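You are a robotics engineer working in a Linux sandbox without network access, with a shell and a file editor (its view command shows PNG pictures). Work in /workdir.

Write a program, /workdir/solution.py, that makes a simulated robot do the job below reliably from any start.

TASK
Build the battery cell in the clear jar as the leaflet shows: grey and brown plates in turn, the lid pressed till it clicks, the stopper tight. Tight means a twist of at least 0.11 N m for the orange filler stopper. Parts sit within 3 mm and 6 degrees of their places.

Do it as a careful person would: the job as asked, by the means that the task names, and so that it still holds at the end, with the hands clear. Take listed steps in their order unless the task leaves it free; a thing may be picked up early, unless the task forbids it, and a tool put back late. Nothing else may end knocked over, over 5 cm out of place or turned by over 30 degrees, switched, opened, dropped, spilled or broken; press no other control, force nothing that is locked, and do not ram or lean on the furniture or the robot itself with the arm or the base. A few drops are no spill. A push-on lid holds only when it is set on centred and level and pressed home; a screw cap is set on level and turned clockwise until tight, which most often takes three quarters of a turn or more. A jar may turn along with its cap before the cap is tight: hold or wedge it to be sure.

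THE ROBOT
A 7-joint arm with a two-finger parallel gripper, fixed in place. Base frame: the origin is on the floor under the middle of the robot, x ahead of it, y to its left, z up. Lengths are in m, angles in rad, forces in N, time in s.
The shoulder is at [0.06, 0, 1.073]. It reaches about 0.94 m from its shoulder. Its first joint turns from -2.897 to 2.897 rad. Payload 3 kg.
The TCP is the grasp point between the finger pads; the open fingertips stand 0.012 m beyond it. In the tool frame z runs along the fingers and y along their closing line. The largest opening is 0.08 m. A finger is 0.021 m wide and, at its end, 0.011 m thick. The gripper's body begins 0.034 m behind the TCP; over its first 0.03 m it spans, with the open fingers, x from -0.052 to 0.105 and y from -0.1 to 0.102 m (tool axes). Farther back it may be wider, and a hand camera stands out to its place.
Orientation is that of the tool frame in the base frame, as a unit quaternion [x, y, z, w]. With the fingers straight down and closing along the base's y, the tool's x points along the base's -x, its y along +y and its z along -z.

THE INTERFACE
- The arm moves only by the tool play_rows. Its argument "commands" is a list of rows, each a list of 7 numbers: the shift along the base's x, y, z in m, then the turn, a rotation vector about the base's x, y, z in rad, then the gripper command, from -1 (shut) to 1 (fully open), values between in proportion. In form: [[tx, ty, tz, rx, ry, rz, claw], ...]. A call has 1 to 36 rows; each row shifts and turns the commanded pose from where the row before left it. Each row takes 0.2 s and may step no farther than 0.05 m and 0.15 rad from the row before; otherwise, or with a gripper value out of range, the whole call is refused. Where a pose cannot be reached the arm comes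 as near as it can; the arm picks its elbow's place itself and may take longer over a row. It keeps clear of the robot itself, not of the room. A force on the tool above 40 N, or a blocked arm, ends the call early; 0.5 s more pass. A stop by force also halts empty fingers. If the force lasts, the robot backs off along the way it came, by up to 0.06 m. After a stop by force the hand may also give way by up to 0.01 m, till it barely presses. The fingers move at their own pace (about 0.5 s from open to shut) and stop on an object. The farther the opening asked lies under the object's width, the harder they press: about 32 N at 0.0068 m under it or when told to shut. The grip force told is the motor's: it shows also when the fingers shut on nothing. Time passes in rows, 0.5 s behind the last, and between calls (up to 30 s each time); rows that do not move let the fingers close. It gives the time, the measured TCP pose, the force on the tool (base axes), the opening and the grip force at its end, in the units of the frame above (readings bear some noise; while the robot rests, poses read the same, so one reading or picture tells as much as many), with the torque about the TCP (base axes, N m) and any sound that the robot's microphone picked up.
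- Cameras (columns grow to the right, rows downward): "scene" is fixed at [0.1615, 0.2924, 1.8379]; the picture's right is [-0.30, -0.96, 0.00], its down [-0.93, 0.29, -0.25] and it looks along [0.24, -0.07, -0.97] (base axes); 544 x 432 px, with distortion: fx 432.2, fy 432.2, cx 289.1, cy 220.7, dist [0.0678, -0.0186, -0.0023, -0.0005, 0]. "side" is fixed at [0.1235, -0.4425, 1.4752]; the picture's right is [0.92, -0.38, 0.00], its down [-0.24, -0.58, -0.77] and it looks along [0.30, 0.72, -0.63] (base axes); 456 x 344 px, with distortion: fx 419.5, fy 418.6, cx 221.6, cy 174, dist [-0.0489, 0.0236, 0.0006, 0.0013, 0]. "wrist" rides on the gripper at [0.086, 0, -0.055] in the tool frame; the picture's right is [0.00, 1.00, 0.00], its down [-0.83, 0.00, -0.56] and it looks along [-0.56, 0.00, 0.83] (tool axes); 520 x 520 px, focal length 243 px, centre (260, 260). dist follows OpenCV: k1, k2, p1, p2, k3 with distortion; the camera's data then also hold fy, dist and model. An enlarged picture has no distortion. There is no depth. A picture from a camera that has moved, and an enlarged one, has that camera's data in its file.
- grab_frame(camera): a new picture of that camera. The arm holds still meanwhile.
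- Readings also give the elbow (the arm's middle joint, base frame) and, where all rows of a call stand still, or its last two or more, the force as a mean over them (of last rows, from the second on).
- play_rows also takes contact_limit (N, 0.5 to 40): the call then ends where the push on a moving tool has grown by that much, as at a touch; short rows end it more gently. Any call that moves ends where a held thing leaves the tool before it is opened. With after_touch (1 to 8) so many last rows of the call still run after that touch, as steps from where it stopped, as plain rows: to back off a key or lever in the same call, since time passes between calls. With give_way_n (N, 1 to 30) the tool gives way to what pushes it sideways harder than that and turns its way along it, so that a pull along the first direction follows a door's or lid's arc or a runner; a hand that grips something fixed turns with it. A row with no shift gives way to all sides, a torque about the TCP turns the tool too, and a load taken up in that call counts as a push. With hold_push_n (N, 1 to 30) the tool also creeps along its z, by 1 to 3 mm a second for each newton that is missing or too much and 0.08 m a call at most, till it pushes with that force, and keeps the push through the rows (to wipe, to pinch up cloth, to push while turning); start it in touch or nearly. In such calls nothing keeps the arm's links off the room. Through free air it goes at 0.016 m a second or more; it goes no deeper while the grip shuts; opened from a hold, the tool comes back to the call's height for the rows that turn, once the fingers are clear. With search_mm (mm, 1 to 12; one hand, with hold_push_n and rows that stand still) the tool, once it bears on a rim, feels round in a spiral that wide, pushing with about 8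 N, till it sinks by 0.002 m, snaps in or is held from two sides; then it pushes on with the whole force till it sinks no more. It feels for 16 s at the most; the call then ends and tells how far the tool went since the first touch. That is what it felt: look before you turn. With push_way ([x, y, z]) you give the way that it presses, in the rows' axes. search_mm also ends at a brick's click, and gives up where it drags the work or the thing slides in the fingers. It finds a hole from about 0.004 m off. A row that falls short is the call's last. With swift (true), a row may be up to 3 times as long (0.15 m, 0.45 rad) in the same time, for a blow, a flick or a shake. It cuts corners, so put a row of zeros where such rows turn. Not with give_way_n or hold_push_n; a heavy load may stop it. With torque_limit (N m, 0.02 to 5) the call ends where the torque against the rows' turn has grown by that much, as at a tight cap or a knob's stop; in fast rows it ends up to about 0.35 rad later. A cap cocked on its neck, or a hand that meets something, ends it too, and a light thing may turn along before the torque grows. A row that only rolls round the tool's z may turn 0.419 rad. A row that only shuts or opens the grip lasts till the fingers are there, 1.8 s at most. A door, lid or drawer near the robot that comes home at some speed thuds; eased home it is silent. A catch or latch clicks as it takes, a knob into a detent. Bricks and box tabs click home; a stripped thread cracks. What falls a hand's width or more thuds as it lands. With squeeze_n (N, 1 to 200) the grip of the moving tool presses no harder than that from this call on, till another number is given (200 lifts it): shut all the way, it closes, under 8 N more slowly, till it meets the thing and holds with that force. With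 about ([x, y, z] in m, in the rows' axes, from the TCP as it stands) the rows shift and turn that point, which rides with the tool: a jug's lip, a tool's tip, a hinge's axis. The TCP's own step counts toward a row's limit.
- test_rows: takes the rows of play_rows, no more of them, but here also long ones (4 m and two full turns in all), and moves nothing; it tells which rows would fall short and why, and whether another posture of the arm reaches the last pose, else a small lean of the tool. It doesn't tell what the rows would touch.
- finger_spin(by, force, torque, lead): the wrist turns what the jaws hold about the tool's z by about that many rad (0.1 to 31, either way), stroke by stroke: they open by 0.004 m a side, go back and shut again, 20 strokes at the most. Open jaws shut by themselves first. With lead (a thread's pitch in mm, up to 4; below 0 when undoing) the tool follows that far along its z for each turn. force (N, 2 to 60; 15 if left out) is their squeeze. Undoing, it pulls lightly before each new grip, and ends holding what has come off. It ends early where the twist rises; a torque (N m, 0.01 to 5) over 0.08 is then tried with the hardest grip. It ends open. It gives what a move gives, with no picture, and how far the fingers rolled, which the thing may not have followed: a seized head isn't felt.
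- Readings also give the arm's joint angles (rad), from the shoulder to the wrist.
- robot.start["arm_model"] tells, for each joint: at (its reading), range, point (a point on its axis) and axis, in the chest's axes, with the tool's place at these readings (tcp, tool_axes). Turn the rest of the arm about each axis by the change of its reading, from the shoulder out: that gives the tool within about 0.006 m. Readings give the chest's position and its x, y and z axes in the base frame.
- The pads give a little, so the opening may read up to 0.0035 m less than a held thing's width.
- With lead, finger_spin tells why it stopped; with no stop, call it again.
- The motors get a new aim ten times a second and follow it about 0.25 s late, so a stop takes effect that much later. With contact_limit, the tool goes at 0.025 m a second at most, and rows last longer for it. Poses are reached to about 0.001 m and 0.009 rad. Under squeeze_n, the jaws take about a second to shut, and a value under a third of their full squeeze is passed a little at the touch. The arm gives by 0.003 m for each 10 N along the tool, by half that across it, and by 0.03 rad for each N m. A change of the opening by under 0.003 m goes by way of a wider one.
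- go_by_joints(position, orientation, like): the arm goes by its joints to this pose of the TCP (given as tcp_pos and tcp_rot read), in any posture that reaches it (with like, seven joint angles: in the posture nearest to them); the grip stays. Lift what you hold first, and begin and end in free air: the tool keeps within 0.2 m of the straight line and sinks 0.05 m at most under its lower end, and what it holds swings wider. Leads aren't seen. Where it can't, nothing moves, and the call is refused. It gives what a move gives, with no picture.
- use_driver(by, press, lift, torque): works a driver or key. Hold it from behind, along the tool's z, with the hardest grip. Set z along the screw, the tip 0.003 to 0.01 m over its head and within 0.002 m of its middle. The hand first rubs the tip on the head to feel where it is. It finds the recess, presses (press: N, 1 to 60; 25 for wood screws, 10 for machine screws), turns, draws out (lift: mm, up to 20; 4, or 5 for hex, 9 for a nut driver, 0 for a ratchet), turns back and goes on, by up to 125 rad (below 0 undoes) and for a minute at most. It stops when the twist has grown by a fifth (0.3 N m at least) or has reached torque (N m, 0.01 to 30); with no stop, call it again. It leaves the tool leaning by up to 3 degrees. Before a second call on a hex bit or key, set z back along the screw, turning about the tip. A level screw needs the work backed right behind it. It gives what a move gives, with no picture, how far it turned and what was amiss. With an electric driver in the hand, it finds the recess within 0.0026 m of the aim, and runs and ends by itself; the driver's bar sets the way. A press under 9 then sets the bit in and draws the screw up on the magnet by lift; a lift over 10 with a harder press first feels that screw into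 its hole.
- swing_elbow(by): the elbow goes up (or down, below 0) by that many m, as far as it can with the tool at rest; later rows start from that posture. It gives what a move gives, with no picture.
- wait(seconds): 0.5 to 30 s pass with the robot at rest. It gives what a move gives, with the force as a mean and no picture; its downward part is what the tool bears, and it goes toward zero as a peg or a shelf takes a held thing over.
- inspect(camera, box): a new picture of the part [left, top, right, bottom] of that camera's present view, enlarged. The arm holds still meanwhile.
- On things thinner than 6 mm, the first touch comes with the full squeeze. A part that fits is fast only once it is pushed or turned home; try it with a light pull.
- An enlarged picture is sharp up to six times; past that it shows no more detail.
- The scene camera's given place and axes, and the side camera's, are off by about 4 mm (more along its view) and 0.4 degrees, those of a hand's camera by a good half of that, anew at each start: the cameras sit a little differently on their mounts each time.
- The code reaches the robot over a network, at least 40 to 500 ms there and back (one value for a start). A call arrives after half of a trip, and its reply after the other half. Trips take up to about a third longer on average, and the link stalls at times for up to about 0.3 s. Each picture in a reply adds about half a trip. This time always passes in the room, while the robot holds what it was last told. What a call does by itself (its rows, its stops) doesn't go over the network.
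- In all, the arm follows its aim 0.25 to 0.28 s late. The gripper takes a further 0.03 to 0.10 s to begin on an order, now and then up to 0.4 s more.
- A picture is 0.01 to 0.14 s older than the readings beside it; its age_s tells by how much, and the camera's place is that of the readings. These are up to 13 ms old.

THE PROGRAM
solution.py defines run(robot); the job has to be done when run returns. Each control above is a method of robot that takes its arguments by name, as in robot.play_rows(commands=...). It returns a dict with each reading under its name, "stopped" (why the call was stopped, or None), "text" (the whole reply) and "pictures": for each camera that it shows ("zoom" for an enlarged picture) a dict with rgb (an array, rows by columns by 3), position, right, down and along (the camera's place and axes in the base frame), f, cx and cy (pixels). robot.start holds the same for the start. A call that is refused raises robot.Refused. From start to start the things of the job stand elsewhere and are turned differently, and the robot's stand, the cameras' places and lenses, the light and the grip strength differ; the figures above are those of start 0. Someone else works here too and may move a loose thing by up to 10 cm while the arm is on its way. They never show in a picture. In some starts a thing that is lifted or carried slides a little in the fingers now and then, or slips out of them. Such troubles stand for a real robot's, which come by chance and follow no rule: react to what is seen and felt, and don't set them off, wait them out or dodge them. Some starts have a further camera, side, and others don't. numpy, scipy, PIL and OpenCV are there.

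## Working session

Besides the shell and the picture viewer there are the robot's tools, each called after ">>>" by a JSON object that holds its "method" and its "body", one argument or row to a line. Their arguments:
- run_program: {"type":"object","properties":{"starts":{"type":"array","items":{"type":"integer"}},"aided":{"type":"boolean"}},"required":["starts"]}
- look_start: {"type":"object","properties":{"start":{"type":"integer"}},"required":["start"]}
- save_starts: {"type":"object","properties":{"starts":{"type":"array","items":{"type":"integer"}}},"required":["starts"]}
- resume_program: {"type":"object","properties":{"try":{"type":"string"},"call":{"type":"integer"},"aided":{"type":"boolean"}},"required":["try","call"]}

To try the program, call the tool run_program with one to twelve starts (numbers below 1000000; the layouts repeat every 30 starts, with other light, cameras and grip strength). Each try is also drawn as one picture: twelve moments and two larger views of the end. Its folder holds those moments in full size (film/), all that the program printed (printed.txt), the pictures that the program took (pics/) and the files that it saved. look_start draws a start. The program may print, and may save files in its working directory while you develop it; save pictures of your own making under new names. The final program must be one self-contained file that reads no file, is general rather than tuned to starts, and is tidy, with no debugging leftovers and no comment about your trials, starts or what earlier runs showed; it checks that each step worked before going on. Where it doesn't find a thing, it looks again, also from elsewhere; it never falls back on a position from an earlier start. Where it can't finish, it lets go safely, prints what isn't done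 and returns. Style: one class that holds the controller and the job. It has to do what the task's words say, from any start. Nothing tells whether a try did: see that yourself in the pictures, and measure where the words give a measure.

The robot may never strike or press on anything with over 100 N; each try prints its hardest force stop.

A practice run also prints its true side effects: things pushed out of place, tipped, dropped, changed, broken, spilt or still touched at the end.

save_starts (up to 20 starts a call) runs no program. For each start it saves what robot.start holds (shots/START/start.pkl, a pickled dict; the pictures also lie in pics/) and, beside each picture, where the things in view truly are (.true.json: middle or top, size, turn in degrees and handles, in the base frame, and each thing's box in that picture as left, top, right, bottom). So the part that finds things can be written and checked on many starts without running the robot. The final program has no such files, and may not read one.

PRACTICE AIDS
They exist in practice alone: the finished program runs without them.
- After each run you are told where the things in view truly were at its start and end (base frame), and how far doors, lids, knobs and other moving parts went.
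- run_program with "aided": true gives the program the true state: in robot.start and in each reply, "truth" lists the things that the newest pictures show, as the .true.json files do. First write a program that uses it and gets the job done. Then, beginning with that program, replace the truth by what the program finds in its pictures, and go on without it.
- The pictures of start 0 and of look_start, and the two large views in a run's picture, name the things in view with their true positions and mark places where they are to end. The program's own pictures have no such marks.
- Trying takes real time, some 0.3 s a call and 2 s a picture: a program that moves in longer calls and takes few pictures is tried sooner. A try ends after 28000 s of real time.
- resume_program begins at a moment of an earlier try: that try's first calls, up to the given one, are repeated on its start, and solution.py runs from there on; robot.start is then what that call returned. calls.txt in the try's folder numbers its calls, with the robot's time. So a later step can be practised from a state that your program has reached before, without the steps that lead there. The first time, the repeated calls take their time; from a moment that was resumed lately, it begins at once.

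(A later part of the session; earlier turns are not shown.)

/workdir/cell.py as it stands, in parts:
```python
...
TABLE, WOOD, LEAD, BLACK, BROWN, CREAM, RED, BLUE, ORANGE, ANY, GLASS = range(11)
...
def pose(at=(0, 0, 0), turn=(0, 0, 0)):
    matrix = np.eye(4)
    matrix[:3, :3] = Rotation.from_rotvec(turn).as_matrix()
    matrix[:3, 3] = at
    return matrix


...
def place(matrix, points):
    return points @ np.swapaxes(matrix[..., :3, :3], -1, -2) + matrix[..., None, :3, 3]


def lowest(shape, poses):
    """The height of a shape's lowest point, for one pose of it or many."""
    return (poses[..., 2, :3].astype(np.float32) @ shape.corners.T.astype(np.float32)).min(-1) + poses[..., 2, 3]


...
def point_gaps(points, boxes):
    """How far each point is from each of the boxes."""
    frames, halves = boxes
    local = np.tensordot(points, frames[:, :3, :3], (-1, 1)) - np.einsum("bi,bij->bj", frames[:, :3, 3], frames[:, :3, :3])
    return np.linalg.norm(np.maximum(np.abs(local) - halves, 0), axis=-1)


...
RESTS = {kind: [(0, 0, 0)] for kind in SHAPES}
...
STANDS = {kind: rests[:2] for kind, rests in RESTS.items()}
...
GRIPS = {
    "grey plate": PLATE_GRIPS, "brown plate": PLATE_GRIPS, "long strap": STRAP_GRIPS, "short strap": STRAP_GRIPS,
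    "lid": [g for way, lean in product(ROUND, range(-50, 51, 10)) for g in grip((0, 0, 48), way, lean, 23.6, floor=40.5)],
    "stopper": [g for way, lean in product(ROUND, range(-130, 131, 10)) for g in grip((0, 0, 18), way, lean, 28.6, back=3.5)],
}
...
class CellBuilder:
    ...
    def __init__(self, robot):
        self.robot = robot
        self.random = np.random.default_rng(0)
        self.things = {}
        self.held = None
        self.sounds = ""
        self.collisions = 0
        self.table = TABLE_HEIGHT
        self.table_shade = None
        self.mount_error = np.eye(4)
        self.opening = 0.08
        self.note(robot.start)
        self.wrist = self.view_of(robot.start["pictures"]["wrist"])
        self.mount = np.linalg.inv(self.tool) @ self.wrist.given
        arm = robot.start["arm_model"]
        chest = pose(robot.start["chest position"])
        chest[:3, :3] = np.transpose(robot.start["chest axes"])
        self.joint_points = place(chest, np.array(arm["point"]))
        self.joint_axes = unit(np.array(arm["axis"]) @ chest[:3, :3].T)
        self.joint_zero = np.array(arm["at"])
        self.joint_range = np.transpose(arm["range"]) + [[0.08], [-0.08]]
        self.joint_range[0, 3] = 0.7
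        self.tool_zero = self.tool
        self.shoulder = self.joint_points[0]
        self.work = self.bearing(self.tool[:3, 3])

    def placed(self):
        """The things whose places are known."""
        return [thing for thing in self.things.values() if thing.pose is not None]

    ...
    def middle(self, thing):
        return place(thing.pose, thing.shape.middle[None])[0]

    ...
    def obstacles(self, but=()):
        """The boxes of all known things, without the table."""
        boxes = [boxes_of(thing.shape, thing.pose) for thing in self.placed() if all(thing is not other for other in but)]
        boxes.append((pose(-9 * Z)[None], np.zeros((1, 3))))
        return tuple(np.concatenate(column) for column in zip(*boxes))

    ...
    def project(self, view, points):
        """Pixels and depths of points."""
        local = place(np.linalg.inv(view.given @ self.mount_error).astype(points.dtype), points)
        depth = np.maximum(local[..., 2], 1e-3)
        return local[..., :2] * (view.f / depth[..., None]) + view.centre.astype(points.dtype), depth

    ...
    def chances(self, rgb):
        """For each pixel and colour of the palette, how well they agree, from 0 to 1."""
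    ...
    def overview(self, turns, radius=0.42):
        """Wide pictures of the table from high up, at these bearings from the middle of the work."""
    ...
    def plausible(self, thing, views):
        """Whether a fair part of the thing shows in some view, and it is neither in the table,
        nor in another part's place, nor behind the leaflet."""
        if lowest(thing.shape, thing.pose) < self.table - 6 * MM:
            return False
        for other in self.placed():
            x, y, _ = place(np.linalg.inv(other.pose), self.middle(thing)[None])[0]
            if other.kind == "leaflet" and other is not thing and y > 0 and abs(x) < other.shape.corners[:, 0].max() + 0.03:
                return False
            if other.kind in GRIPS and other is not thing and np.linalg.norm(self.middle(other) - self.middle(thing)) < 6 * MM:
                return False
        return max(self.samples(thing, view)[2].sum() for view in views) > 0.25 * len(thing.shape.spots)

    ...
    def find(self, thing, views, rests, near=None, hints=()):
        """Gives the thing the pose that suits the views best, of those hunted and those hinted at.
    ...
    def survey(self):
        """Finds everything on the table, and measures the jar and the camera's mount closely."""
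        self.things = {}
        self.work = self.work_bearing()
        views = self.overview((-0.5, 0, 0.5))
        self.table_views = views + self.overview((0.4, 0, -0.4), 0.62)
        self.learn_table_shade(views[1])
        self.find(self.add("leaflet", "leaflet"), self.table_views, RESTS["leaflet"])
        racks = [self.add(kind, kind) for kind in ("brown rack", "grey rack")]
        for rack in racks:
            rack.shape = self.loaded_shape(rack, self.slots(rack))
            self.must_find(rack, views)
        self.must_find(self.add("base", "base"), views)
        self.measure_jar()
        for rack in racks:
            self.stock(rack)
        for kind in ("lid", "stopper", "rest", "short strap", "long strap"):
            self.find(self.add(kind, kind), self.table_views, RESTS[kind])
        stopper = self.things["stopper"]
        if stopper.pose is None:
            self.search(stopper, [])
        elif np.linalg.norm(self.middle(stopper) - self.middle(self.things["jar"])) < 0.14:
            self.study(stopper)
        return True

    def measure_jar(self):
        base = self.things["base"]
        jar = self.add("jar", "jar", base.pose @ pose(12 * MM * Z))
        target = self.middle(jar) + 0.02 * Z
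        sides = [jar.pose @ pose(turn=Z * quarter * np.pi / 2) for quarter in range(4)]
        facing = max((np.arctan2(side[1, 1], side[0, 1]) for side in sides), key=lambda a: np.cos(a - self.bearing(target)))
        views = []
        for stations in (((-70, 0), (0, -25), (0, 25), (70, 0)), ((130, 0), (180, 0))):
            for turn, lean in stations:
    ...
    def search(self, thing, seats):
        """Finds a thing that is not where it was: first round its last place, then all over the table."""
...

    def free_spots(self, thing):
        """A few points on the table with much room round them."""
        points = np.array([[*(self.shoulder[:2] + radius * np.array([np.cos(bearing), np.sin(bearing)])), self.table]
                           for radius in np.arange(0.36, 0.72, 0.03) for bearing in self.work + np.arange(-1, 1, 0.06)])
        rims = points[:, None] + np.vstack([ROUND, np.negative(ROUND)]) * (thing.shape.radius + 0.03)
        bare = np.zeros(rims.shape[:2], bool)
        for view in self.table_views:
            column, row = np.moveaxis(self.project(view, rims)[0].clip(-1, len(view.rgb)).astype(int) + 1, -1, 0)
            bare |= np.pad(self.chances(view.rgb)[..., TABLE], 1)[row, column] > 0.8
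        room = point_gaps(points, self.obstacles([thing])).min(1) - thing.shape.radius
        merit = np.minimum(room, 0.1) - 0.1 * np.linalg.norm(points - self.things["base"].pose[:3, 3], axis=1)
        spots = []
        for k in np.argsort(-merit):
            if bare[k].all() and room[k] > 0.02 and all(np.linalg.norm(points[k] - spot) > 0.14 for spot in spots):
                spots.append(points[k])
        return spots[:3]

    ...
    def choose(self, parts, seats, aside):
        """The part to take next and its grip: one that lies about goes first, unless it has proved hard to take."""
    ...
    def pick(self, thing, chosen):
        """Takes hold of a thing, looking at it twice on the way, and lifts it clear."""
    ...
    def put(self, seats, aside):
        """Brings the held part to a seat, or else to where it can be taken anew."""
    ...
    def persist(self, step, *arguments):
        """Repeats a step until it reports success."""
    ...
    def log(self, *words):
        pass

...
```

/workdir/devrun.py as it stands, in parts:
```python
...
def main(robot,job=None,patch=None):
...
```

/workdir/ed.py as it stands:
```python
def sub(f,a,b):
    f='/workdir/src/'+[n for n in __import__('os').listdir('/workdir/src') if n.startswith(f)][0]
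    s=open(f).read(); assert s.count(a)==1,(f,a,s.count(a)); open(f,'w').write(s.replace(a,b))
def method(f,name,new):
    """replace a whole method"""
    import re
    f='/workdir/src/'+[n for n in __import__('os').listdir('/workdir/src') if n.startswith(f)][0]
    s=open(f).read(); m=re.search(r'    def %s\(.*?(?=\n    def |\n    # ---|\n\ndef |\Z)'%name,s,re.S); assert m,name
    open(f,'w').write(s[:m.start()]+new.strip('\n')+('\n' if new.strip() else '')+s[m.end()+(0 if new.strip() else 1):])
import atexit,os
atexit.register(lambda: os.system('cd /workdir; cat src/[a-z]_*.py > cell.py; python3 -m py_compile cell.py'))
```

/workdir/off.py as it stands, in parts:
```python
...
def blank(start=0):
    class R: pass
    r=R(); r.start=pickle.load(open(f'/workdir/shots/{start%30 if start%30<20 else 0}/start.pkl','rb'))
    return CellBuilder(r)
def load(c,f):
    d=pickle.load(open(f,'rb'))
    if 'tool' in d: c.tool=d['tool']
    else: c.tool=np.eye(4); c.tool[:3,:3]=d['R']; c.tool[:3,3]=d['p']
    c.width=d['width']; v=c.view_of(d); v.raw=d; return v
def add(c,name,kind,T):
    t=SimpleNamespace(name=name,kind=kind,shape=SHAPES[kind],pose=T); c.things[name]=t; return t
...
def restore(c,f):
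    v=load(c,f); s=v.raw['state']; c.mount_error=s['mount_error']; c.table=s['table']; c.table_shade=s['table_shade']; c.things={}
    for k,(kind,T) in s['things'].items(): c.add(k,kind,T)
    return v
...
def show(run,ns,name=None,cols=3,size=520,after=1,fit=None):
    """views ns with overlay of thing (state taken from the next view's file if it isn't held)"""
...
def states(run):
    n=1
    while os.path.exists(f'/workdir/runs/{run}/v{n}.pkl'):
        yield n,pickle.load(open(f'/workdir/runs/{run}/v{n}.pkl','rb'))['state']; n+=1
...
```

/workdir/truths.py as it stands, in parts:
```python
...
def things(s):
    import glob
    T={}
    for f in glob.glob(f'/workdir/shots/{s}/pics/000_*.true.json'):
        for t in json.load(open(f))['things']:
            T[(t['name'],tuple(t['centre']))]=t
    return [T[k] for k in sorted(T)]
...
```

View /tmp/a.png

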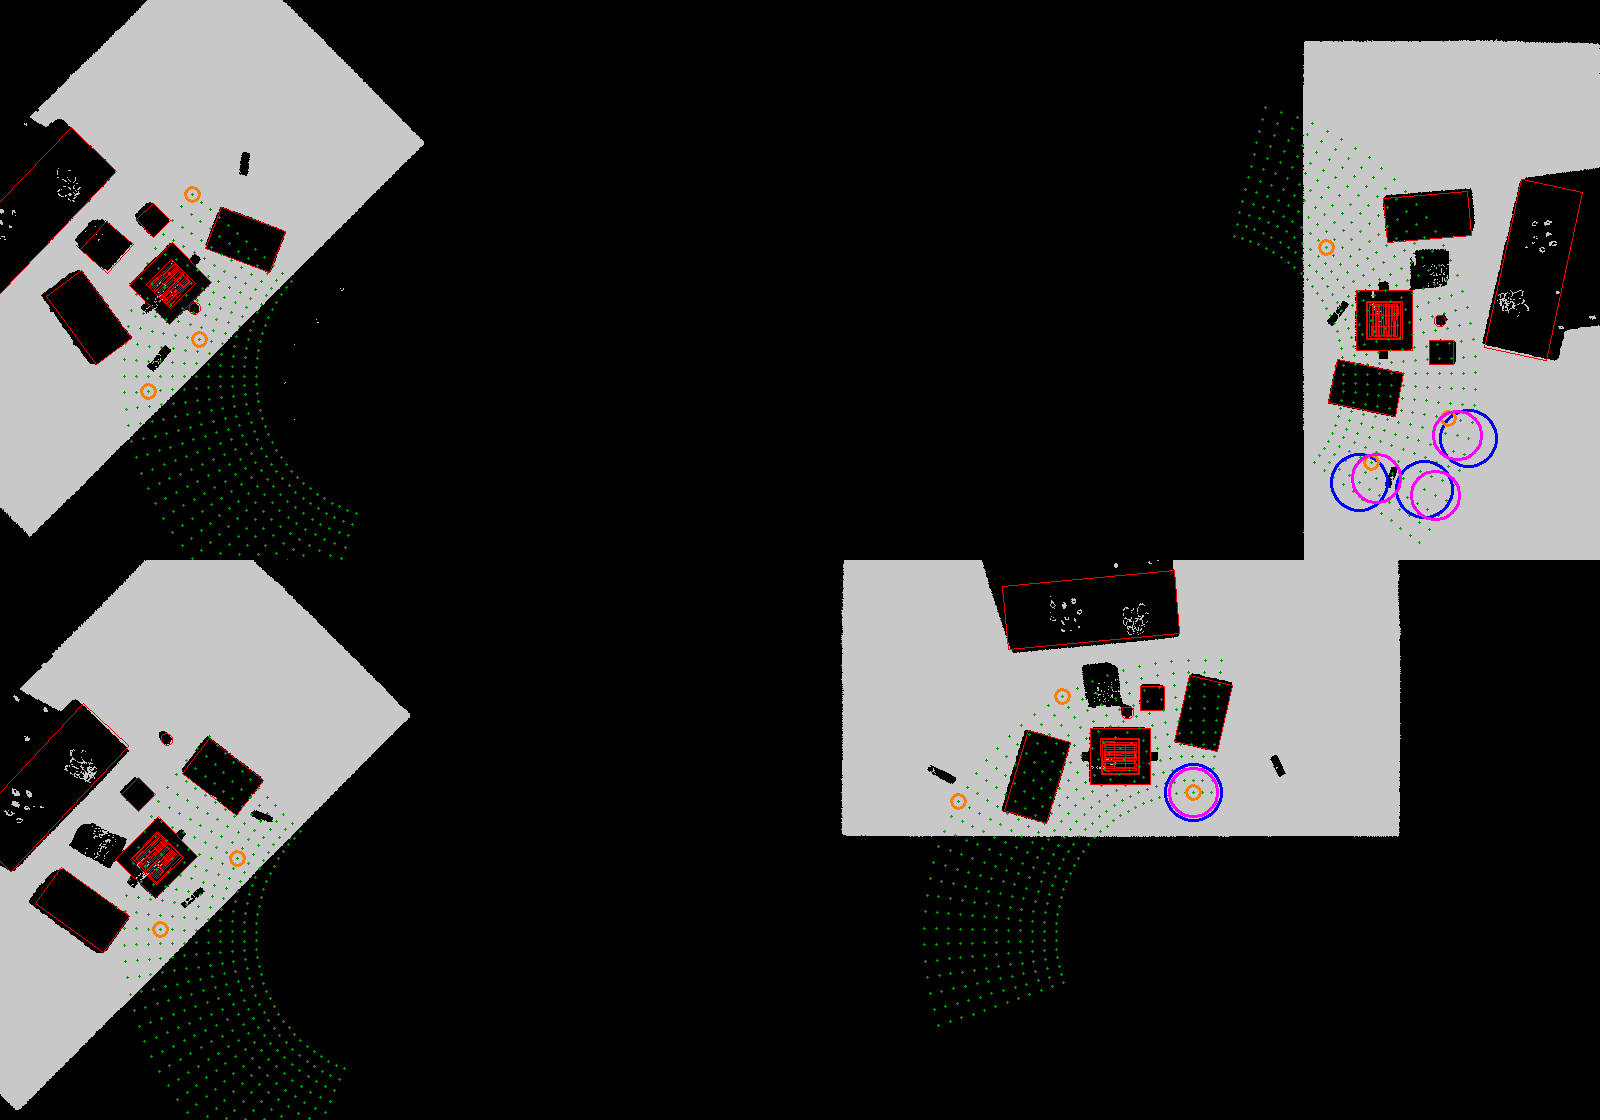

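```bash
cd /workdir; cat > /tmp/e.py <<'E'
from ed import *
method('f','free_spots','''    def free_spots(self, thing):
        """A few points on the table with much room round them; best where it was bare from the start."""
        points, from_edge, bare = self.chart
        room = np.minimum(point_gaps(points, self.obstacles([thing])).min(1), from_edge - 0.01) - thing.shape.radius
        awkward = np.abs(np.linalg.norm((points - self.shoulder)[:, :2], axis=1) - 0.53)
        merit = (np.minimum(room, 0.08) + 0.3 * np.minimum(bare - thing.shape.radius, 0.02) - 1.5 * awkward ** 2
                 - 0.1 * np.linalg.norm(points - self.things["base"].pose[:3, 3], axis=1))
        spots = []
        for k in np.argsort(-merit):
            if room[k] > 0.01 and len(spots) < 3 and all(np.linalg.norm(points[k] - spot) > 0.14 for spot in spots):
                spots.append(points[k])
        return spots
''')
sub('e','''        self.table_views = views + self.overview((0.4, 0, -0.4), 0.62)
''','''        all_views = views + self.overview((0.4, 0, -0.4), 0.62)
''')
sub('e','"leaflet"), self.table_views,','"leaflet"), all_views,')
sub('e','''            self.find(self.add(kind, kind), self.table_views, RESTS[kind])
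''','''            self.find(self.add(kind, kind), all_views, RESTS[kind])
        self.chart_table(all_views)
''')
sub('e','''    def measure_jar(self):''','''    def chart_table(self, views):
        """Notes points of the table within reach, how far each is from the edge, and how far it is bare round each."""
        ticks = np.arange(-1.2, 1.2, 0.01)
        grid = np.stack(np.meshgrid(ticks, ticks, [self.table]), -1)[:, :, 0]
        bare = np.zeros(grid.shape[:2], np.uint8)
        for view in views:
            column, row = np.moveaxis(self.project(view, grid)[0].clip(-1, len(view.rgb)).astype(int) + 1, -1, 0)
            bare |= np.pad(self.chances(view.rgb)[..., TABLE], 1)[row, column] > 0.8
        bare = 0.01 * cv2.distanceTransform(bare, cv2.DIST_L2, 3)
        edges = ConvexHull(grid[bare > 0.025, :2]).equations
        grid, bare = grid[::2, ::2], bare[::2, ::2]
        from_edge = 0.02 - (grid[..., :2] @ edges[:, :2].T + edges[:, 2]).max(-1)
        useful = (from_edge > 0.03) & (np.linalg.norm((grid - self.shoulder)[..., :2], axis=-1) < 0.8)
        self.chart = grid[useful], from_edge[useful], bare[useful]

    def measure_jar(self):''')
sub('c','''        self.table_shade = None
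''','''        self.table_shade = self.chart = None
''')
E
python3 - < /tmp/e.py
cat > /tmp/t.py <<'E'
from off import *
ims=[]
for run in sorted(glob.glob('runs/030*'))[:9]:
    run=run[5:]
    s=int(run[-3:]); c=blank(s); n=max(n for n,st in states(run) if st['held']=='lid'); restore(c,f'runs/{run}/v{n}.pkl'); V=[load(c,f'runs/{run}/v{k}.pkl') for k in range(3,9)]
    c.chart_table(V)
    im=np.zeros((560,800,3),np.uint8)
    px=lambda p:(int((1-p[1])*400),int((1-p[0])*400))
    for p,e,b in zip(*c.chart): cv2.circle(im,px(p),3,(int(min(b,.1)*2500),int(min(e,.1)*2500),80),-1)
    for t in c.placed():
        cv2.polylines(im,[cv2.convexHull(np.array([px(p) for p in place(t.pose,t.shape.corners)]))],True,(0,0,255))
    for k,col in (('lid',(255,0,0)),('stopper',(0,128,255)),('grey plate 1',(255,0,255))):
        for p in c.free_spots(c.things[k]): cv2.circle(im,px(p),int(c.things[k].shape.radius*400),col,2)
    cv2.circle(im,px(c.shoulder),8,(255,255,255),-1)
    ims.append(im)
grid(ims,3,size=520)
E
python3 - < /tmp/t.py 2>&1 | tail -45; grep -n table_views *.py src/* | grep -v "^final\|^fallback" | cut -c1-100
```

```text
fall.py:16:    c=blank(int(run.split('start')[1])); c.table_views=[restore(c,f'runs/{run}/v{k}.pkl')
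```

View /tmp/a.png

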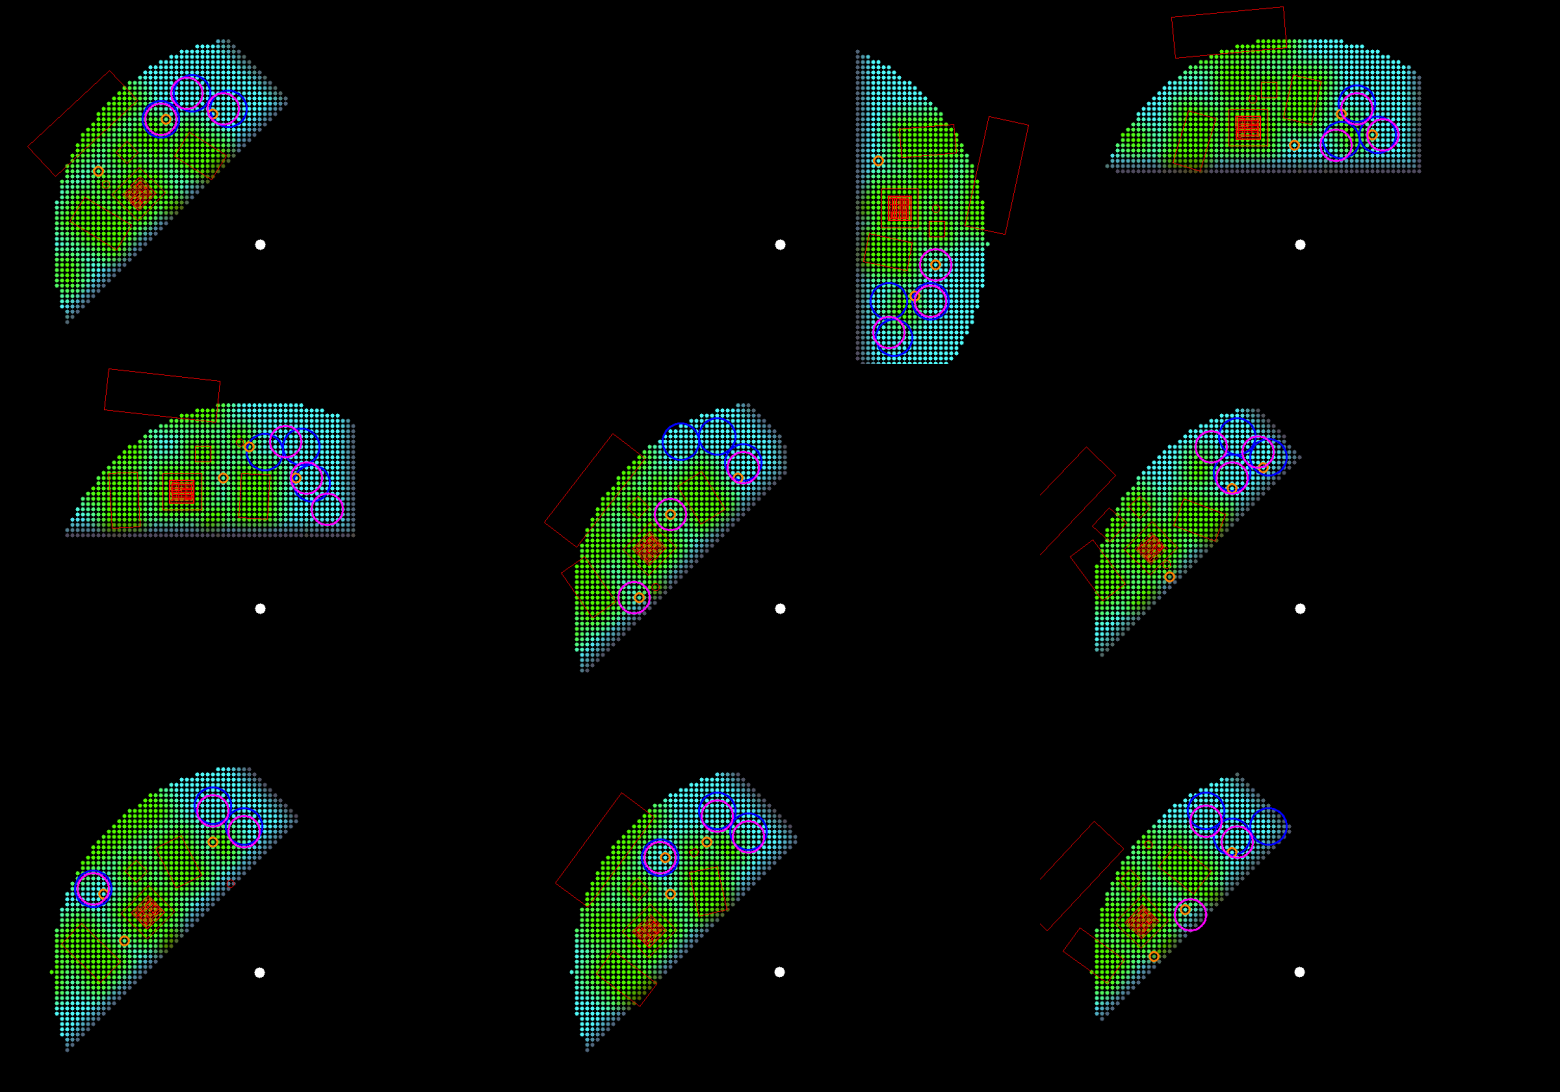

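```bash
cd /workdir; sed -i 's/c.table_views=\[restore(c,f.runs\/{run}\/v{k}.pkl.) *for k in \([^]]*\)\]/c.chart_table([restore(c,f"runs\/{run}\/v{k}.pkl") for k in \1])/' fall.py; sed -n 16p fall.py | cut -c1-200; grep -h "find leaflet" runs/0{28,29,30}*/log.txt | cut -c1-70 | awk '{print $5,$6}' | tr '\n' ' '; grep leaflet runs/030_start106/log.txt; python3 - <<'E'
from off import *
c=blank(106); grid([cv2.cvtColor(pickle.load(open(f'runs/030_start106/v{k}.pkl','rb'))['rgb'],cv2.COLOR_RGB2BGR) for k in range(3,9)],3,size=440)
E
```

```text
    c=blank(int(run.split('start')[1])); c.chart_table([restore(c,f"runs/{run}/v{k}.pkl") for k in (3,4,5)]); restore(c,f'runs/{run}/v{n}.pkl')
[72.4 72.4] [72.9] [ [75.1 75.1] [60.3] [883.5 [68.3 41.4] [82.2] [471.3 [68.4] [617.6 [74.3] [534.7 [77.8 77.8] [82.9] [505.2 [77.9 77.8] [59.7] [560.1 [70.8] [805.7 [71.5 71.5] [68.1] [883.3 [79.3] [832.5 [66.7] [455.7 [70.6 70.6] [70.] [580.3 [76.7] [555.9 [74.4 74.3] [62.7] [ [78.5 78.5] [61.4] [878.7 [73.3] [513.8 [77.6] [471. [] 0 [75.9] [530.6 [68.1 67.8] [80. 80.] [71.7] [813.4 [81.] [582.2 [8|20]   cand leaflet [618.8 584.4 866.3] 0.74 0.68 0.85 False
[8|20] find leaflet False [] 0
```

View /tmp/a.png

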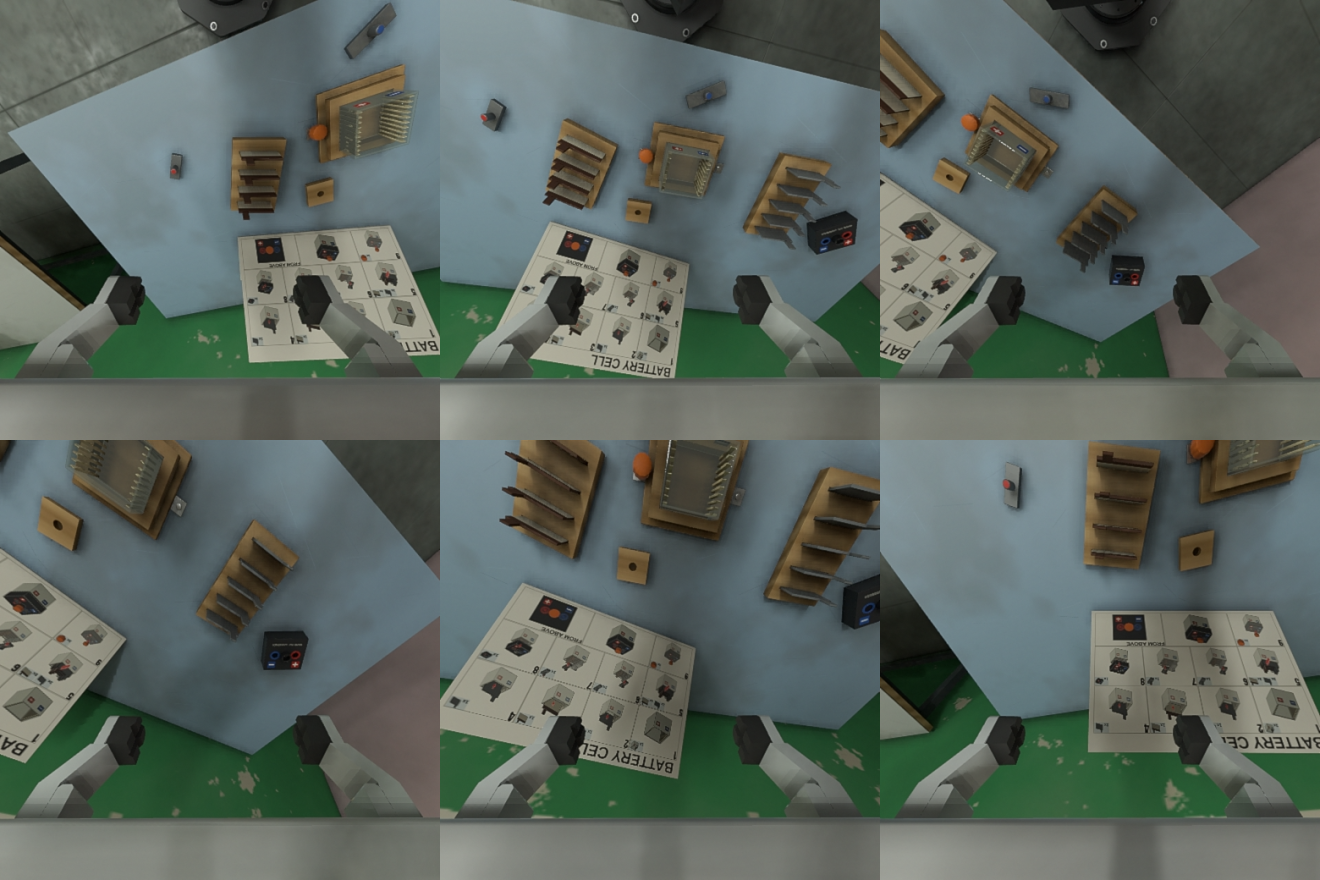

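```bash
cd /workdir; python3 - <<'E'
from ed import *
sub('e','if lowest(thing.shape, thing.pose) < self.table','if thing.kind in GRIPS and lowest(thing.shape, thing.pose) < self.table')
E
cat > solution.py <<'E'
import sys; sys.path.insert(0,'/workdir'); import devrun, numpy as np
def job(c,m):
    c.persist(c.survey)
    lid=c.things['lid']; seats=dict(m.STEPS)['lid']; S,G=m.STANDS['lid'],m.GRIPS['lid']
    def until(test):
        def step():
            if lid.pose is None: c.search(lid,seats)
            if not c.held:
                if test(lid.pose[2,2]): return True
                c.pick(*c.choose([lid],seats,True))
            c.put(seats,True)
        c.persist(step)
    m.STANDS['lid']=S[1:]; until(lambda z:z<.5); c.log('HEARD on its side')
    m.STANDS['lid']=[m.X*np.pi]; m.GRIPS['lid']=m.OVERTURNED_LID_GRIPS; until(lambda z:z<-.5); c.log('HEARD overturned')
    m.STANDS['lid'],m.GRIPS['lid']=S,G
    lid.last,lid.pose=c.middle(lid),None
    c.persist(c.advance,'lid',seats,False); print('lid built'); c.persist(c.withdraw)
def run(robot): devrun.main(robot,job)
E
```

```text
(no output)
```

>>> {"method": "run_program", "body": {
  "starts": [105,101,102,108]
}}

```text
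start 105: the program ran to its end; ended at 715 s after 268 calls; force stops 0; side effects: none; picture: runs/031_start105/film.png
truly, at the start (base frame, m): grey negative plate middle [0.142, 0.73, 0.794], turned -53.0 degrees; grey negative plate middle [0.174, 0.753, 0.794], turned -53.0 degrees; grey negative plate middle [0.206, 0.777, 0.794], turned -53.0 degrees; grey negative plate middle [0.239, 0.801, 0.794], turned -53.0 degrees; grey negative plate middle [0.271, 0.825, 0.794], turned -53.0 degrees; long post strap middle [0.103, 0.6, 0.758], turned 49.0 degrees; brown positive plate middle [0.378, 0.33, 0.794], turned -21.0 degrees; brown positive plate middle [0.392, 0.368, 0.794], turned -21.0 degrees; brown positive plate middle [0.406, 0.405, 0.794], turned -21.0 degrees; brown positive plate middle [0.421, 0.442, 0.794], turned -21.0 degrees; short post strap middle [0.588, 0.388, 0.758], turned -97.0 degrees; black cell lid middle [0.384, 0.734, 0.767], turned 139.0 degrees; orange filler stopper middle [0.228, 0.513, 0.754], turned 42.0 degrees; brown plate board middle [0.399, 0.386, 0.753], turned -21.0 degrees; clear cell jar middle [0.29, 0.573, 0.792], turned -45.0 degrees; vent rest middle [0.449, 0.619, 0.748], turned -45.0 degrees
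truly, at the end (base frame, m): grey negative plate middle [0.14, 0.733, 0.794], turned -49.0 degrees; grey negative plate middle [0.171, 0.759, 0.794], turned -49.0 degrees; grey negative plate middle [0.201, 0.785, 0.794], turned -49.0 degrees; grey negative plate middle [0.231, 0.811, 0.794], turned -49.0 degrees; grey negative plate middle [0.254, 0.841, 0.802], turned -50.0 degrees; long post strap middle [0.103, 0.6, 0.758], turned 49.0 degrees; brown positive plate middle [0.378, 0.33, 0.794], turned -21.0 degrees; brown positive plate middle [0.392, 0.368, 0.794], turned -21.0 degrees; brown positive plate middle [0.406, 0.405, 0.794], turned -21.0 degrees; brown positive plate middle [0.421, 0.442, 0.794], turned -21.0 degrees; short post strap middle [0.588, 0.388, 0.758], turned -97.0 degrees; black cell lid middle [0.74, 0.28, 0.788], turned -90.0 degrees; orange filler stopper middle [0.228, 0.513, 0.754], turned 42.0 degrees; brown plate board middle [0.399, 0.386, 0.753], turned -21.0 degrees

start 101: the program ran to its end; ended at 393 s after 152 calls; force stops 0; side effects: none; picture: runs/031_start101/film.png
truly, at the start (base frame, m): grey negative plate middle [0.452, -0.489, 0.794], turned -175.0 degrees; grey negative plate middle [0.455, -0.529, 0.794], turned -175.0 degrees; grey negative plate middle [0.459, -0.569, 0.794], turned -175.0 degrees; grey negative plate middle [0.462, -0.609, 0.794], turned -175.0 degrees; grey negative plate middle [0.465, -0.649, 0.794], turned -175.0 degrees; long post strap middle [0.217, -0.344, 0.758], turned -129.0 degrees; brown positive plate middle [0.042, -0.357, 0.794], turned 168.0 degrees; brown positive plate middle [0.034, -0.396, 0.794], turned 168.0 degrees; brown positive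 plate middle [0.026, -0.435, 0.794], turned 168.0 degrees; brown positive plate middle [0.018, -0.475, 0.794], turned 168.0 degrees; short post strap middle [-0.187, -0.478, 0.758], turned -112.0 degrees; black cell lid middle [0.325, -0.57, 0.767], turned 1.0 degrees; orange filler stopper middle [0.2, -0.601, 0.754], turned 92.0 degrees; brown plate board middle [0.03, -0.416, 0.753], turned 168.0 degrees; clear cell jar middle [0.2, -0.46, 0.792], turned 180.0 degrees; vent rest middle [0.12, -0.605, 0.748], turned 180.0 degrees
truly, at the end (base frame, m): grey negative plate middle [0.452, -0.489, 0.794], turned -175.0 degrees; grey negative plate middle [0.455, -0.529, 0.794], turned -175.0 degrees; grey negative plate middle [0.459, -0.569, 0.794], turned -175.0 degrees; grey negative plate middle [0.462, -0.609, 0.794], turned -175.0 degrees; grey negative plate middle [0.465, -0.649, 0.794], turned -175.0 degrees; long post strap middle [0.217, -0.344, 0.758], turned -129.0 degrees; brown positive plate middle [0.042, -0.357, 0.794], turned 168.0 degrees; brown positive plate middle [0.034, -0.396, 0.794], turned 168.0 degrees; brown positive plate middle [0.026, -0.435, 0.794], turned 168.0 degrees; brown positive plate middle [0.018, -0.475, 0.794], turned 168.0 degrees; short post strap middle [-0.187, -0.478, 0.758], turned -112.0 degrees; black cell lid middle [0.2, -0.46, 0.854], turned 180.0 degrees; orange filler stopper middle [0.2, -0.601, 0.754], turned 92.0 degrees; clear cell jar middle [0.2, -0.46, 0.792], turned 180.0 degrees; brown plate board middle [0.03, -0.416, 0.753], turned 168.0 degrees; vent rest middle [0.12, -0.605, 0.748], turned 180.0 degrees

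start 102: the program ran to its end; ended at 312 s after 140 calls; force stops 0; side effects: cl lid is still touched; picture: runs/031_start102/film.png
truly, at the start (base frame, m): grey negative plate middle [0.382, 0.428, 0.794], turned -106.0 degrees; grey negative plate middle [0.421, 0.417, 0.794], turned -106.0 degrees; grey negative plate middle [0.459, 0.406, 0.794], turned -106.0 degrees; grey negative plate middle [0.497, 0.394, 0.794], turned -106.0 degrees; grey negative plate middle [0.536, 0.383, 0.794], turned -106.0 degrees; long post strap middle [0.464, 0.643, 0.758], turned -27.0 degrees; brown positive plate middle [0.558, 0.005, 0.794], turned -103.0 degrees; brown positive plate middle [0.597, -0.004, 0.794], turned -103.0 degrees; brown positive plate middle [0.636, -0.012, 0.794], turned -103.0 degrees; brown positive plate middle [0.675, -0.021, 0.794], turned -103.0 degrees; short post strap middle [0.486, -0.192, 0.758], turned 115.0 degrees; black cell lid middle [0.679, 0.244, 0.767], turned 8.0 degrees; orange filler stopper middle [0.618, 0.181, 0.754], turned -94.0 degrees; clear cell jar middle [0.51, 0.2, 0.792], turned -90.0 degrees; grey plate board middle [0.459, 0.406, 0.753], turned -106.0 degrees; vent rest middle [0.655, 0.12, 0.748], turned -90.0 degrees
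truly, at the end (base frame, m): grey negative plate middle [0.382, 0.428, 0.794], turned -106.0 degrees; grey negative plate middle [0.421, 0.417, 0.794], turned -106.0 degrees; grey negative plate middle [0.459, 0.406, 0.794], turned -106.0 degrees; grey negative plate middle [0.497, 0.394, 0.794], turned -106.0 degrees; grey negative plate middle [0.536, 0.383, 0.794], turned -106.0 degrees; long post strap middle [0.464, 0.643, 0.758], turned -27.0 degrees; brown positive plate middle [0.558, 0.005, 0.794], turned -103.0 degrees; brown positive plate middle [0.597, -0.004, 0.794], turned -103.0 degrees; brown positive plate middle [0.636, -0.012, 0.794], turned -103.0 degrees; brown positive plate middle [0.675, -0.021, 0.794], turned -103.0 degrees; short post strap middle [0.486, -0.192, 0.758], turned 115.0 degrees; black cell lid middle [0.56, -0.337, 0.77], turned 30.0 degrees; orange filler stopper middle [0.618, 0.181, 0.754], turned -94.0 degrees; brown plate board middle [0.617, -0.008, 0.753], turned -103.0 degrees

start 108: the program ran to its end; ended at 446 s after 185 calls; force stops 0; side effects: none; picture: runs/031_start108/film.png
truly, at the start (base frame, m): grey negative plate middle [0.078, 0.729, 0.794], turned -36.0 degrees; grey negative plate middle [0.101, 0.761, 0.794], turned -36.0 degrees; grey negative plate middle [0.125, 0.793, 0.794], turned -36.0 degrees; grey negative plate middle [0.148, 0.826, 0.794], turned -36.0 degrees; grey negative plate middle [0.172, 0.858, 0.794], turned -36.0 degrees; long post strap middle [0.156, 0.516, 0.758], turned 39.0 degrees; brown positive plate middle [0.419, 0.395, 0.794], turned -38.0 degrees; brown positive plate middle [0.444, 0.427, 0.794], turned -38.0 degrees; brown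 positive plate middle [0.469, 0.458, 0.794], turned -38.0 degrees; brown positive plate middle [0.494, 0.49, 0.794], turned -38.0 degrees; short post strap middle [0.355, 0.343, 0.758], turned 159.0 degrees; black cell lid middle [0.286, 0.747, 0.767], turned 62.0 degrees; orange filler stopper middle [0.549, 0.582, 0.754], turned 34.0 degrees; clear cell jar middle [0.255, 0.608, 0.792], turned -45.0 degrees; brown plate board middle [0.456, 0.442, 0.753], turned -38.0 degrees; vent rest middle [0.414, 0.654, 0.748], turned -45.0 degrees
truly, at the end (base frame, m): grey negative plate middle [0.078, 0.729, 0.794], turned -36.0 degrees; grey negative plate middle [0.101, 0.761, 0.794], turned -36.0 degrees; grey negative plate middle [0.125, 0.793, 0.794], turned -36.0 degrees; grey negative plate middle [0.148, 0.826, 0.794], turned -36.0 degrees; grey negative plate middle [0.172, 0.858, 0.794], turned -36.0 degrees; long post strap middle [0.156, 0.516, 0.758], turned 39.0 degrees; brown positive plate middle [0.419, 0.395, 0.794], turned -38.0 degrees; brown positive plate middle [0.444, 0.427, 0.794], turned -38.0 degrees; brown positive plate middle [0.469, 0.458, 0.794], turned -38.0 degrees; brown positive plate middle [0.494, 0.49, 0.794], turned -38.0 degrees; short post strap middle [0.355, 0.343, 0.758], turned 159.0 degrees; black cell lid middle [0.255, 0.608, 0.854], turned -46.0 degrees; orange filler stopper middle [0.549, 0.582, 0.754], turned 34.0 degrees; clear cell jar middle [0.255, 0.608, 0.792], turned -45.0 degrees
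```

```bash
cd /workdir; for s in 101 102 105; do echo == $s; grep -v "cand\|confirm lid 0.[5-9]" runs/031_start$s/log.txt | sed -n '/plan lid/,$p' | sed 's/array//' | cut -c1-140 | head -48; done
```

```text
== 101
[16|75] plan lid 29.38 (0.0236, ([ 0.2,  0.6, -0.8]), 'base')
[18|114] grip lid 0.0237 [-0.2 -0.6  0.3 -0.1  0.1 -0.1]
[19|116] held lid [0.52, 0.37] 0.79 [-0.2 -0.5  0.7  0.1  0.2  0. ]
[19|116] plan lid 24.1 (0.0237, ([ 0.2,  0.6, -0.8]), 'base')
[20|128] held lid [0.53, 0.39] 0.79 [ 0.2 -0.1 -0.1  0.1  0.2 -0.1]
[20|133] lower lid 6 -0.3 [0.7 0.  0.8] 
[21|136] HEARD on its side
[21|136] plan lid 61.0 (0.0045, ([0. , 0.7, 0.7]), 'base')
[23|158] grip lid 0.0068 [ 0.1 -0.4  0.4  0.   0.1 -0.2]
[24|160] held lid [0.69, 0.67] 0.39 [ 1.9  0.6 -0.5  0.3  0.   0.3]
[25|160] held lid [0.68, 0.63, 0.49, 0.14, 0.35, 0.48] 0.38 [ 1.9  0.6 -0.6  0.3 -0.1  0.4]
[25|160] plan lid 50.85 (0.0068, ([-0. ,  0.7,  0.7]), 'base')
[25|166] STOPPED stopped in row 7: the held thing left the tool; the commanded pose is now the measured one
Trying again, as the lid slipped out of the fingers.
[28|178] find lid True [91.1 91.  90.7 90.5 72.4 70.  68.2] [ 444.7 -358.4  765.6]
[28|178] find lid False [] 0
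[28|178] find lid False [89.5 63.9] [ 445.1 -358.5  765.8]
[31|197] find lid True [74.6] [ 444.7 -358.9  766.8]
[31|197] find lid False [] 0
[31|197] find lid False [72.4 47.1] [ 444.8 -358.9  766.7]
[31|197] HEARD overturned
[34|217] find lid True [85.5 85.5 85.4 83.4 83.3 82.  66.2 65.9] [ 444.4 -358.6  766.1]
[34|217] find lid False [] 0
[34|217] find lid False [83.  62.6] [ 444.9 -359.   766. ]
[37|236] find lid True [77.1 74.8 58.6 47.8] [ 444.9 -358.7  766.7]
[37|236] find lid False [] 0
[37|236] find lid False [75.9 47.8] [ 445.  -358.7  766.6]
[37|236] plan lid 31.78 (0.0045, ([-0.7,  0. ,  0.7]), 'base')
[39|259] grip lid 0.0048 [ 0.2 -0.  -0.1  0.3 -0.1  0.2]
[40|260] held lid [0.99, 0.95] 0.86 [ 0.4 -0.  -0.5 -0.2  0.2 -0.4]
[40|260] plan lid 23.92 (0.0048, ([-0.7,  0. ,  0.7]), 'base')
[41|275] held lid [0.99, 0.94] 0.77 [-0.1 -0.   0.1 -0.1  0.1 -0.4]
[41|280] lower lid 6 -1.9 [0.8 0.3 3.5] 
[42|283] plan lid 9.68 (0.0236, ([-0.6, -0.2, -0.8]), 'jar')
[43|292] confirm lid 0.37 0.0 [-0.9 -0.3  0.6  0.4 -0.   0.6]
Trying again, as the lid is not where it was.
[46|311] find lid True [74.7 51.5 51.3 41.9] [-341.3 -419.5  786.1]
[46|311] find lid False [] 0
[46|311] find lid False [] 0
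[49|334] find lid True [64.3 64.1 41.9 40.6] [-340.7 -419.4  786.9]
[49|334] find lid False [] 0
[49|334] find lid False [] 0
[49|334] plan lid 12.11 (0.0236, ([ 0.7,  0.4, -0.6]), 'jar')
[51|358] grip lid 0.0239 [-0.1 -0.2 -1.1 -0.   0.4  0. ]
[52|360] held lid [0.78, 0.73] 0.87 [-0.7 -0.3 -0.2 -0.  -0.5 -0.3]
[52|360] plan lid 5.08 (0.0239, ([ 0.7,  0.4, -0.6]), 'jar')
[53|373] held lid [0.72, 0.68] 0.7 [-0.1  0.1  0.  -0.1 -0.3  0. ]
[53|380] lower lid 6 2.0 [-0.5 -0.1  1.1] 
== 102
[17|80] plan lid 28.15 (0.0236, ([-0.2,  0.6, -0.8]), 'base')
[19|96] confirm lid 0.49 0.79 [-0.1  0.3 -0.   0.  -0.  -0.3]
[19|100] grip lid 0.0238 [-0.2 -1.8  1.   0.2  0.   0.3]
[20|102] held lid [0.52, 0.43] 0.82 [-0.7 -0.  -0.4  0.5 -0.6  0. ]
[20|102] plan lid 24.36 (0.0238, ([-0.2,  0.6, -0.8]), 'base')
[21|112] held lid [0.52, 0.37] 0.26 [ 0.1  0.3 -0.3 -0.1  0.5  0.6]
[22|112] held lid [0.6, 0.49, 0.5, 0.5, 0.5, 0.48] 0.3 [-0.1  0.3 -0.2 -0.1  0.3  0.5]
[22|117] lower lid 6 -0.2 [-0.9  0.7  0.9] 
[23|120] HEARD on its side
[23|120] plan lid 58.3 (0.0045, ([0. , 0.7, 0.7]), 'base')
[25|133] confirm lid 0.05 0.3 [ 1.  -0.5  0.5  0.1  0.8  0.5]
Trying again, as the lid is not where it was.
[28|146] find lid True [82.8 82.6 82.6 82.5 81.8 81.7] [ 465.1 -358.9  782.9]
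[28|146] find lid False [] 0
[28|146] find lid False [] 0
[31|165] find lid True [68.2] [ 465.2 -358.1  784.2]
[31|165] find lid False [] 0
[31|165] find lid False [] 0
[31|165] plan lid 58.5 (0.0045, ([0. , 0.7, 0.7]), 'base')
[33|188] grip lid 0.0069 [-0.4  0.2  0.8 -0.1  0.1  0.5]
[34|190] held lid [0.76, 0.66] 0.59 [ 0.9 -0.9 -0.4 -0.3 -0.  -0.3]
[35|190] held lid [0.76, 0.67, 0.77, 0.54, 0.12, -0.11] 0.71 [ -7.3  -1.3   0.5  -0.4 -16.8  -0.2]
[35|190] plan lid 48.22 (0.0069, ([-0. ,  0.5,  0.9]), 'base')
[36|200] held lid [0.48, 0.9] 0.84 [11.8  0.1 -7.6  0.5 -4.1  0.4]
Trying again, as the hand met something (stopped in row 7: the force on the tool changed by as much as was asked; the commanded pose now lie
[37|202] held lid [0.92, 0.87] 0.8 [-0.1 -0.2 -0.1 -0.2  0.2  0.1]
[37|202] plan lid 48.17 (0.0069, ([0. , 0.4, 0.9]), 'base')
[38|208] held lid [0.92, 0.87] 0.88 [ 0.1  0.1  0.2  0.3 -0.1 -0.1]
Trying again, as the hand met something (stopped in row 4: the force on the tool changed by as much as was asked; the commanded pose now lie
[39|210] held lid [0.92, 0.87] 0.82 [-0.1 -0.  -0.1 -0.1  0.1  0. ]
[39|210] plan lid 47.76 (0.0069, ([0. , 0.4, 0.9]), 'base')
[40|218] held lid [0.87, 0.82] 0.77 [ 0.   0.2  0.2  0.2 -0.1 -0.1]
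Trying again, as the hand met something (stopped in row 4: the force on the tool changed by as much as was asked; the commanded pose now lie
[41|219] held lid [0.84, 0.78] 0.7 [-0.3 -0.2 -0.2 -0.3  0.2  0.2]
[41|219] plan lid 48.2 (0.0069, ([0. , 0.4, 0.9]), 'base')
[42|225] held lid [0.92, 0.9] 0.83 [ 0.3  0.1  0.2  0.3 -0.1 -0.1]
Trying again, as the hand met something (stopped in row 4: the force on the tool changed by as much as was asked; the commanded pose now lie
[43|227] held lid [0.92, 0.87] 0.82 [-0.1 -0.1 -0.1 -0.2  0.1  0.1]
[43|227] plan lid 47.74 (0.0069, ([0. , 0.4, 0.9]), 'base')
[44|232] held lid [0.91, 0.89] 0.82 [ 0.1  0.1  0.1  0.2 -0.1 -0.1]
Trying again, as the hand met something (stopped in row 4: the force on the tool changed by as much as was asked; the commanded pose now lie
[45|234] held lid [0.91, 0.86] 0.81 [-0.  -0.  -0.  -0.1  0.1  0. ]
[45|234] plan lid 47.65 (0.0069, ([0. , 0.4, 0.9]), 'base')
[46|240] held lid [0.92, 0.87] 0.8 [ 0.2  0.1  0.1  0.2 -0.1 -0.1]
Trying again, as the hand met something (stopped in row 5: the force on the tool changed by as much as was asked; the commanded pose now lie
[47|242] held lid [0.92, 0.87] 0.8 [-0.  -0.1 -0.1 -0.1  0.1  0.1]
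[47|242] plan lid 47.71 (0.0069, ([0. , 0.4, 0.9]), 'base')
[48|247] held lid [0.92, 0.87] 0.81 [ 0.   0.   0.1  0.1 -0.1 -0. ]
== 105
[17|76] plan lid 30.92 (0.0236, ([-0.7, -0.4, -0.6]), 'base')
[19|96] grip lid 0.0375 [-2.1 -0.2  3.4  0.4 -0.   0.1]
Trying again, as the lid is not between the fingers.
[22|115] find lid True [78.2] [385.3 733.7 765.8]
[22|115] find lid False [78.1] [385.2 733.6 766.2]
[22|115] find lid False [44.  42.  41.8] [385.  733.4 766.4]
[25|132] find lid True [82.4 82.3] [384.9 733.6 767.1]
[25|132] find lid False [82.] [384.9 733.6 767.1]
[25|132] find lid False [] 0
[25|132] plan lid 30.97 (0.0236, ([-0.7, -0.4, -0.6]), 'base')
[27|149] grip lid 0.0237 [-0.4 -0.5  0.3  0.4 -0.3 -0. ]
[28|151] held lid [0.64, 0.55] 0.55 [-0.2  0.3  0.6 -0.1 -0.2  0.1]
[29|151] held lid [0.63, 0.55, -0.14, 0.0, -0.23, 0.53] 0.58 [-0.1  0.3  0.5 -0.1 -0.1  0.1]
[29|151] plan lid 24.26 (0.0237, ([-0.7, -0.4, -0.6]), 'base')
[30|161] held lid [0.74, 0.69] 0.82 [-0.3 -0.  -0.2 -0.1 -0.1  0. ]
[30|165] lower lid 6 -1.3 [ 0.  -0.9  0.6] 
[31|167] HEARD on its side
Trying again, as the lid can't be taken as it lies.
[34|183] find lid True [74.3 73.9 61.5 61.4 51.6 50.8 47.7] [741.  279.1 786.5]
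[34|183] find lid False [] 0
[34|183] find lid False [] 0
[37|201] find lid True [76.  76.  62.3 49.4 43.4] [741.  279.7 786.7]
[37|201] find lid False [] 0
[37|201] find lid False [] 0
Trying again, as the lid can't be taken as it lies.
[40|220] find lid True [75.6 62.5 61.9 51.3 49.2 42.7] [741.2 279.1 786.3]
[40|220] find lid False [] 0
[40|220] find lid False [] 0
[43|238] find lid True [76.2 76.1 65.8 61.7 60.9 46.9 46.8] [740.8 279.7 786.9]
[43|238] find lid False [] 0
[43|238] find lid False [] 0
Trying again, as the lid can't be taken as it lies.
[46|256] find lid True [75.9 74.5 63.8 63.1 52.9 52.1] [741.  279.2 786.3]
[46|256] find lid False [] 0
[46|256] find lid False [] 0
[49|275] find lid True [74.5 74.5 74.4 50.6 47.1 45.4 45.1] [740.7 279.6 787.2]
[49|275] find lid False [] 0
[49|275] find lid False [] 0
Trying again, as the lid can't be taken as it lies.
[52|293] find lid True [77.4 77.4 64.3 64.2 55.3 54.2] [741.1 279.3 786.1]
[52|293] find lid False [] 0
[52|293] find lid False [] 0
[55|311] find lid True [72.9 72.8 72.3 60.8 58.4 44.1 42.4] [740.8 279.6 787. ]
[55|311] find lid False [] 0
[55|311] find lid False [] 0
Trying again, as the lid can't be taken as it lies.
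[58|329] find lid True [75.9 62.8 60.5 53.9 52.9] [741.2 279.2 786. ]
[58|329] find lid False [] 0
```

```bash
cd /workdir; ls runs/031_start105/film | tr '\n' ' '; sed -n 28,44p runs/031_start105/calls.txt | cut -c1-100; python3 - <<'E'
from off import *
show('031_start105',[17,18,19,20,21,22],'grey rack',size=440)
E
```

```text
00_0s.png 01_32s.png 02_70s.png 03_107s.png 04_151s.png 05_195s.png 06_231s.png 07_305s.png 08_382s.png 09_484s.png 10_593s.png 11_715s.png 28 73.4 s inspect
29 76.5 s play_rows
30 76.7 s inspect
31 89.7 s play_rows
32 89.8 s inspect
33 92.7 s play_rows
34 93.8 s play_rows
35 93.8 s inspect
36 96.2 s play_rows
37 97.2 s play_rows
38 98.8 s play_rows
39 99.8 s play_rows
40 100.6 s play_rows
41 107.4 s play_rows
42 108.6 s play_rows
43 108.7 s grab_frame
44 111.8 s play_rows
```

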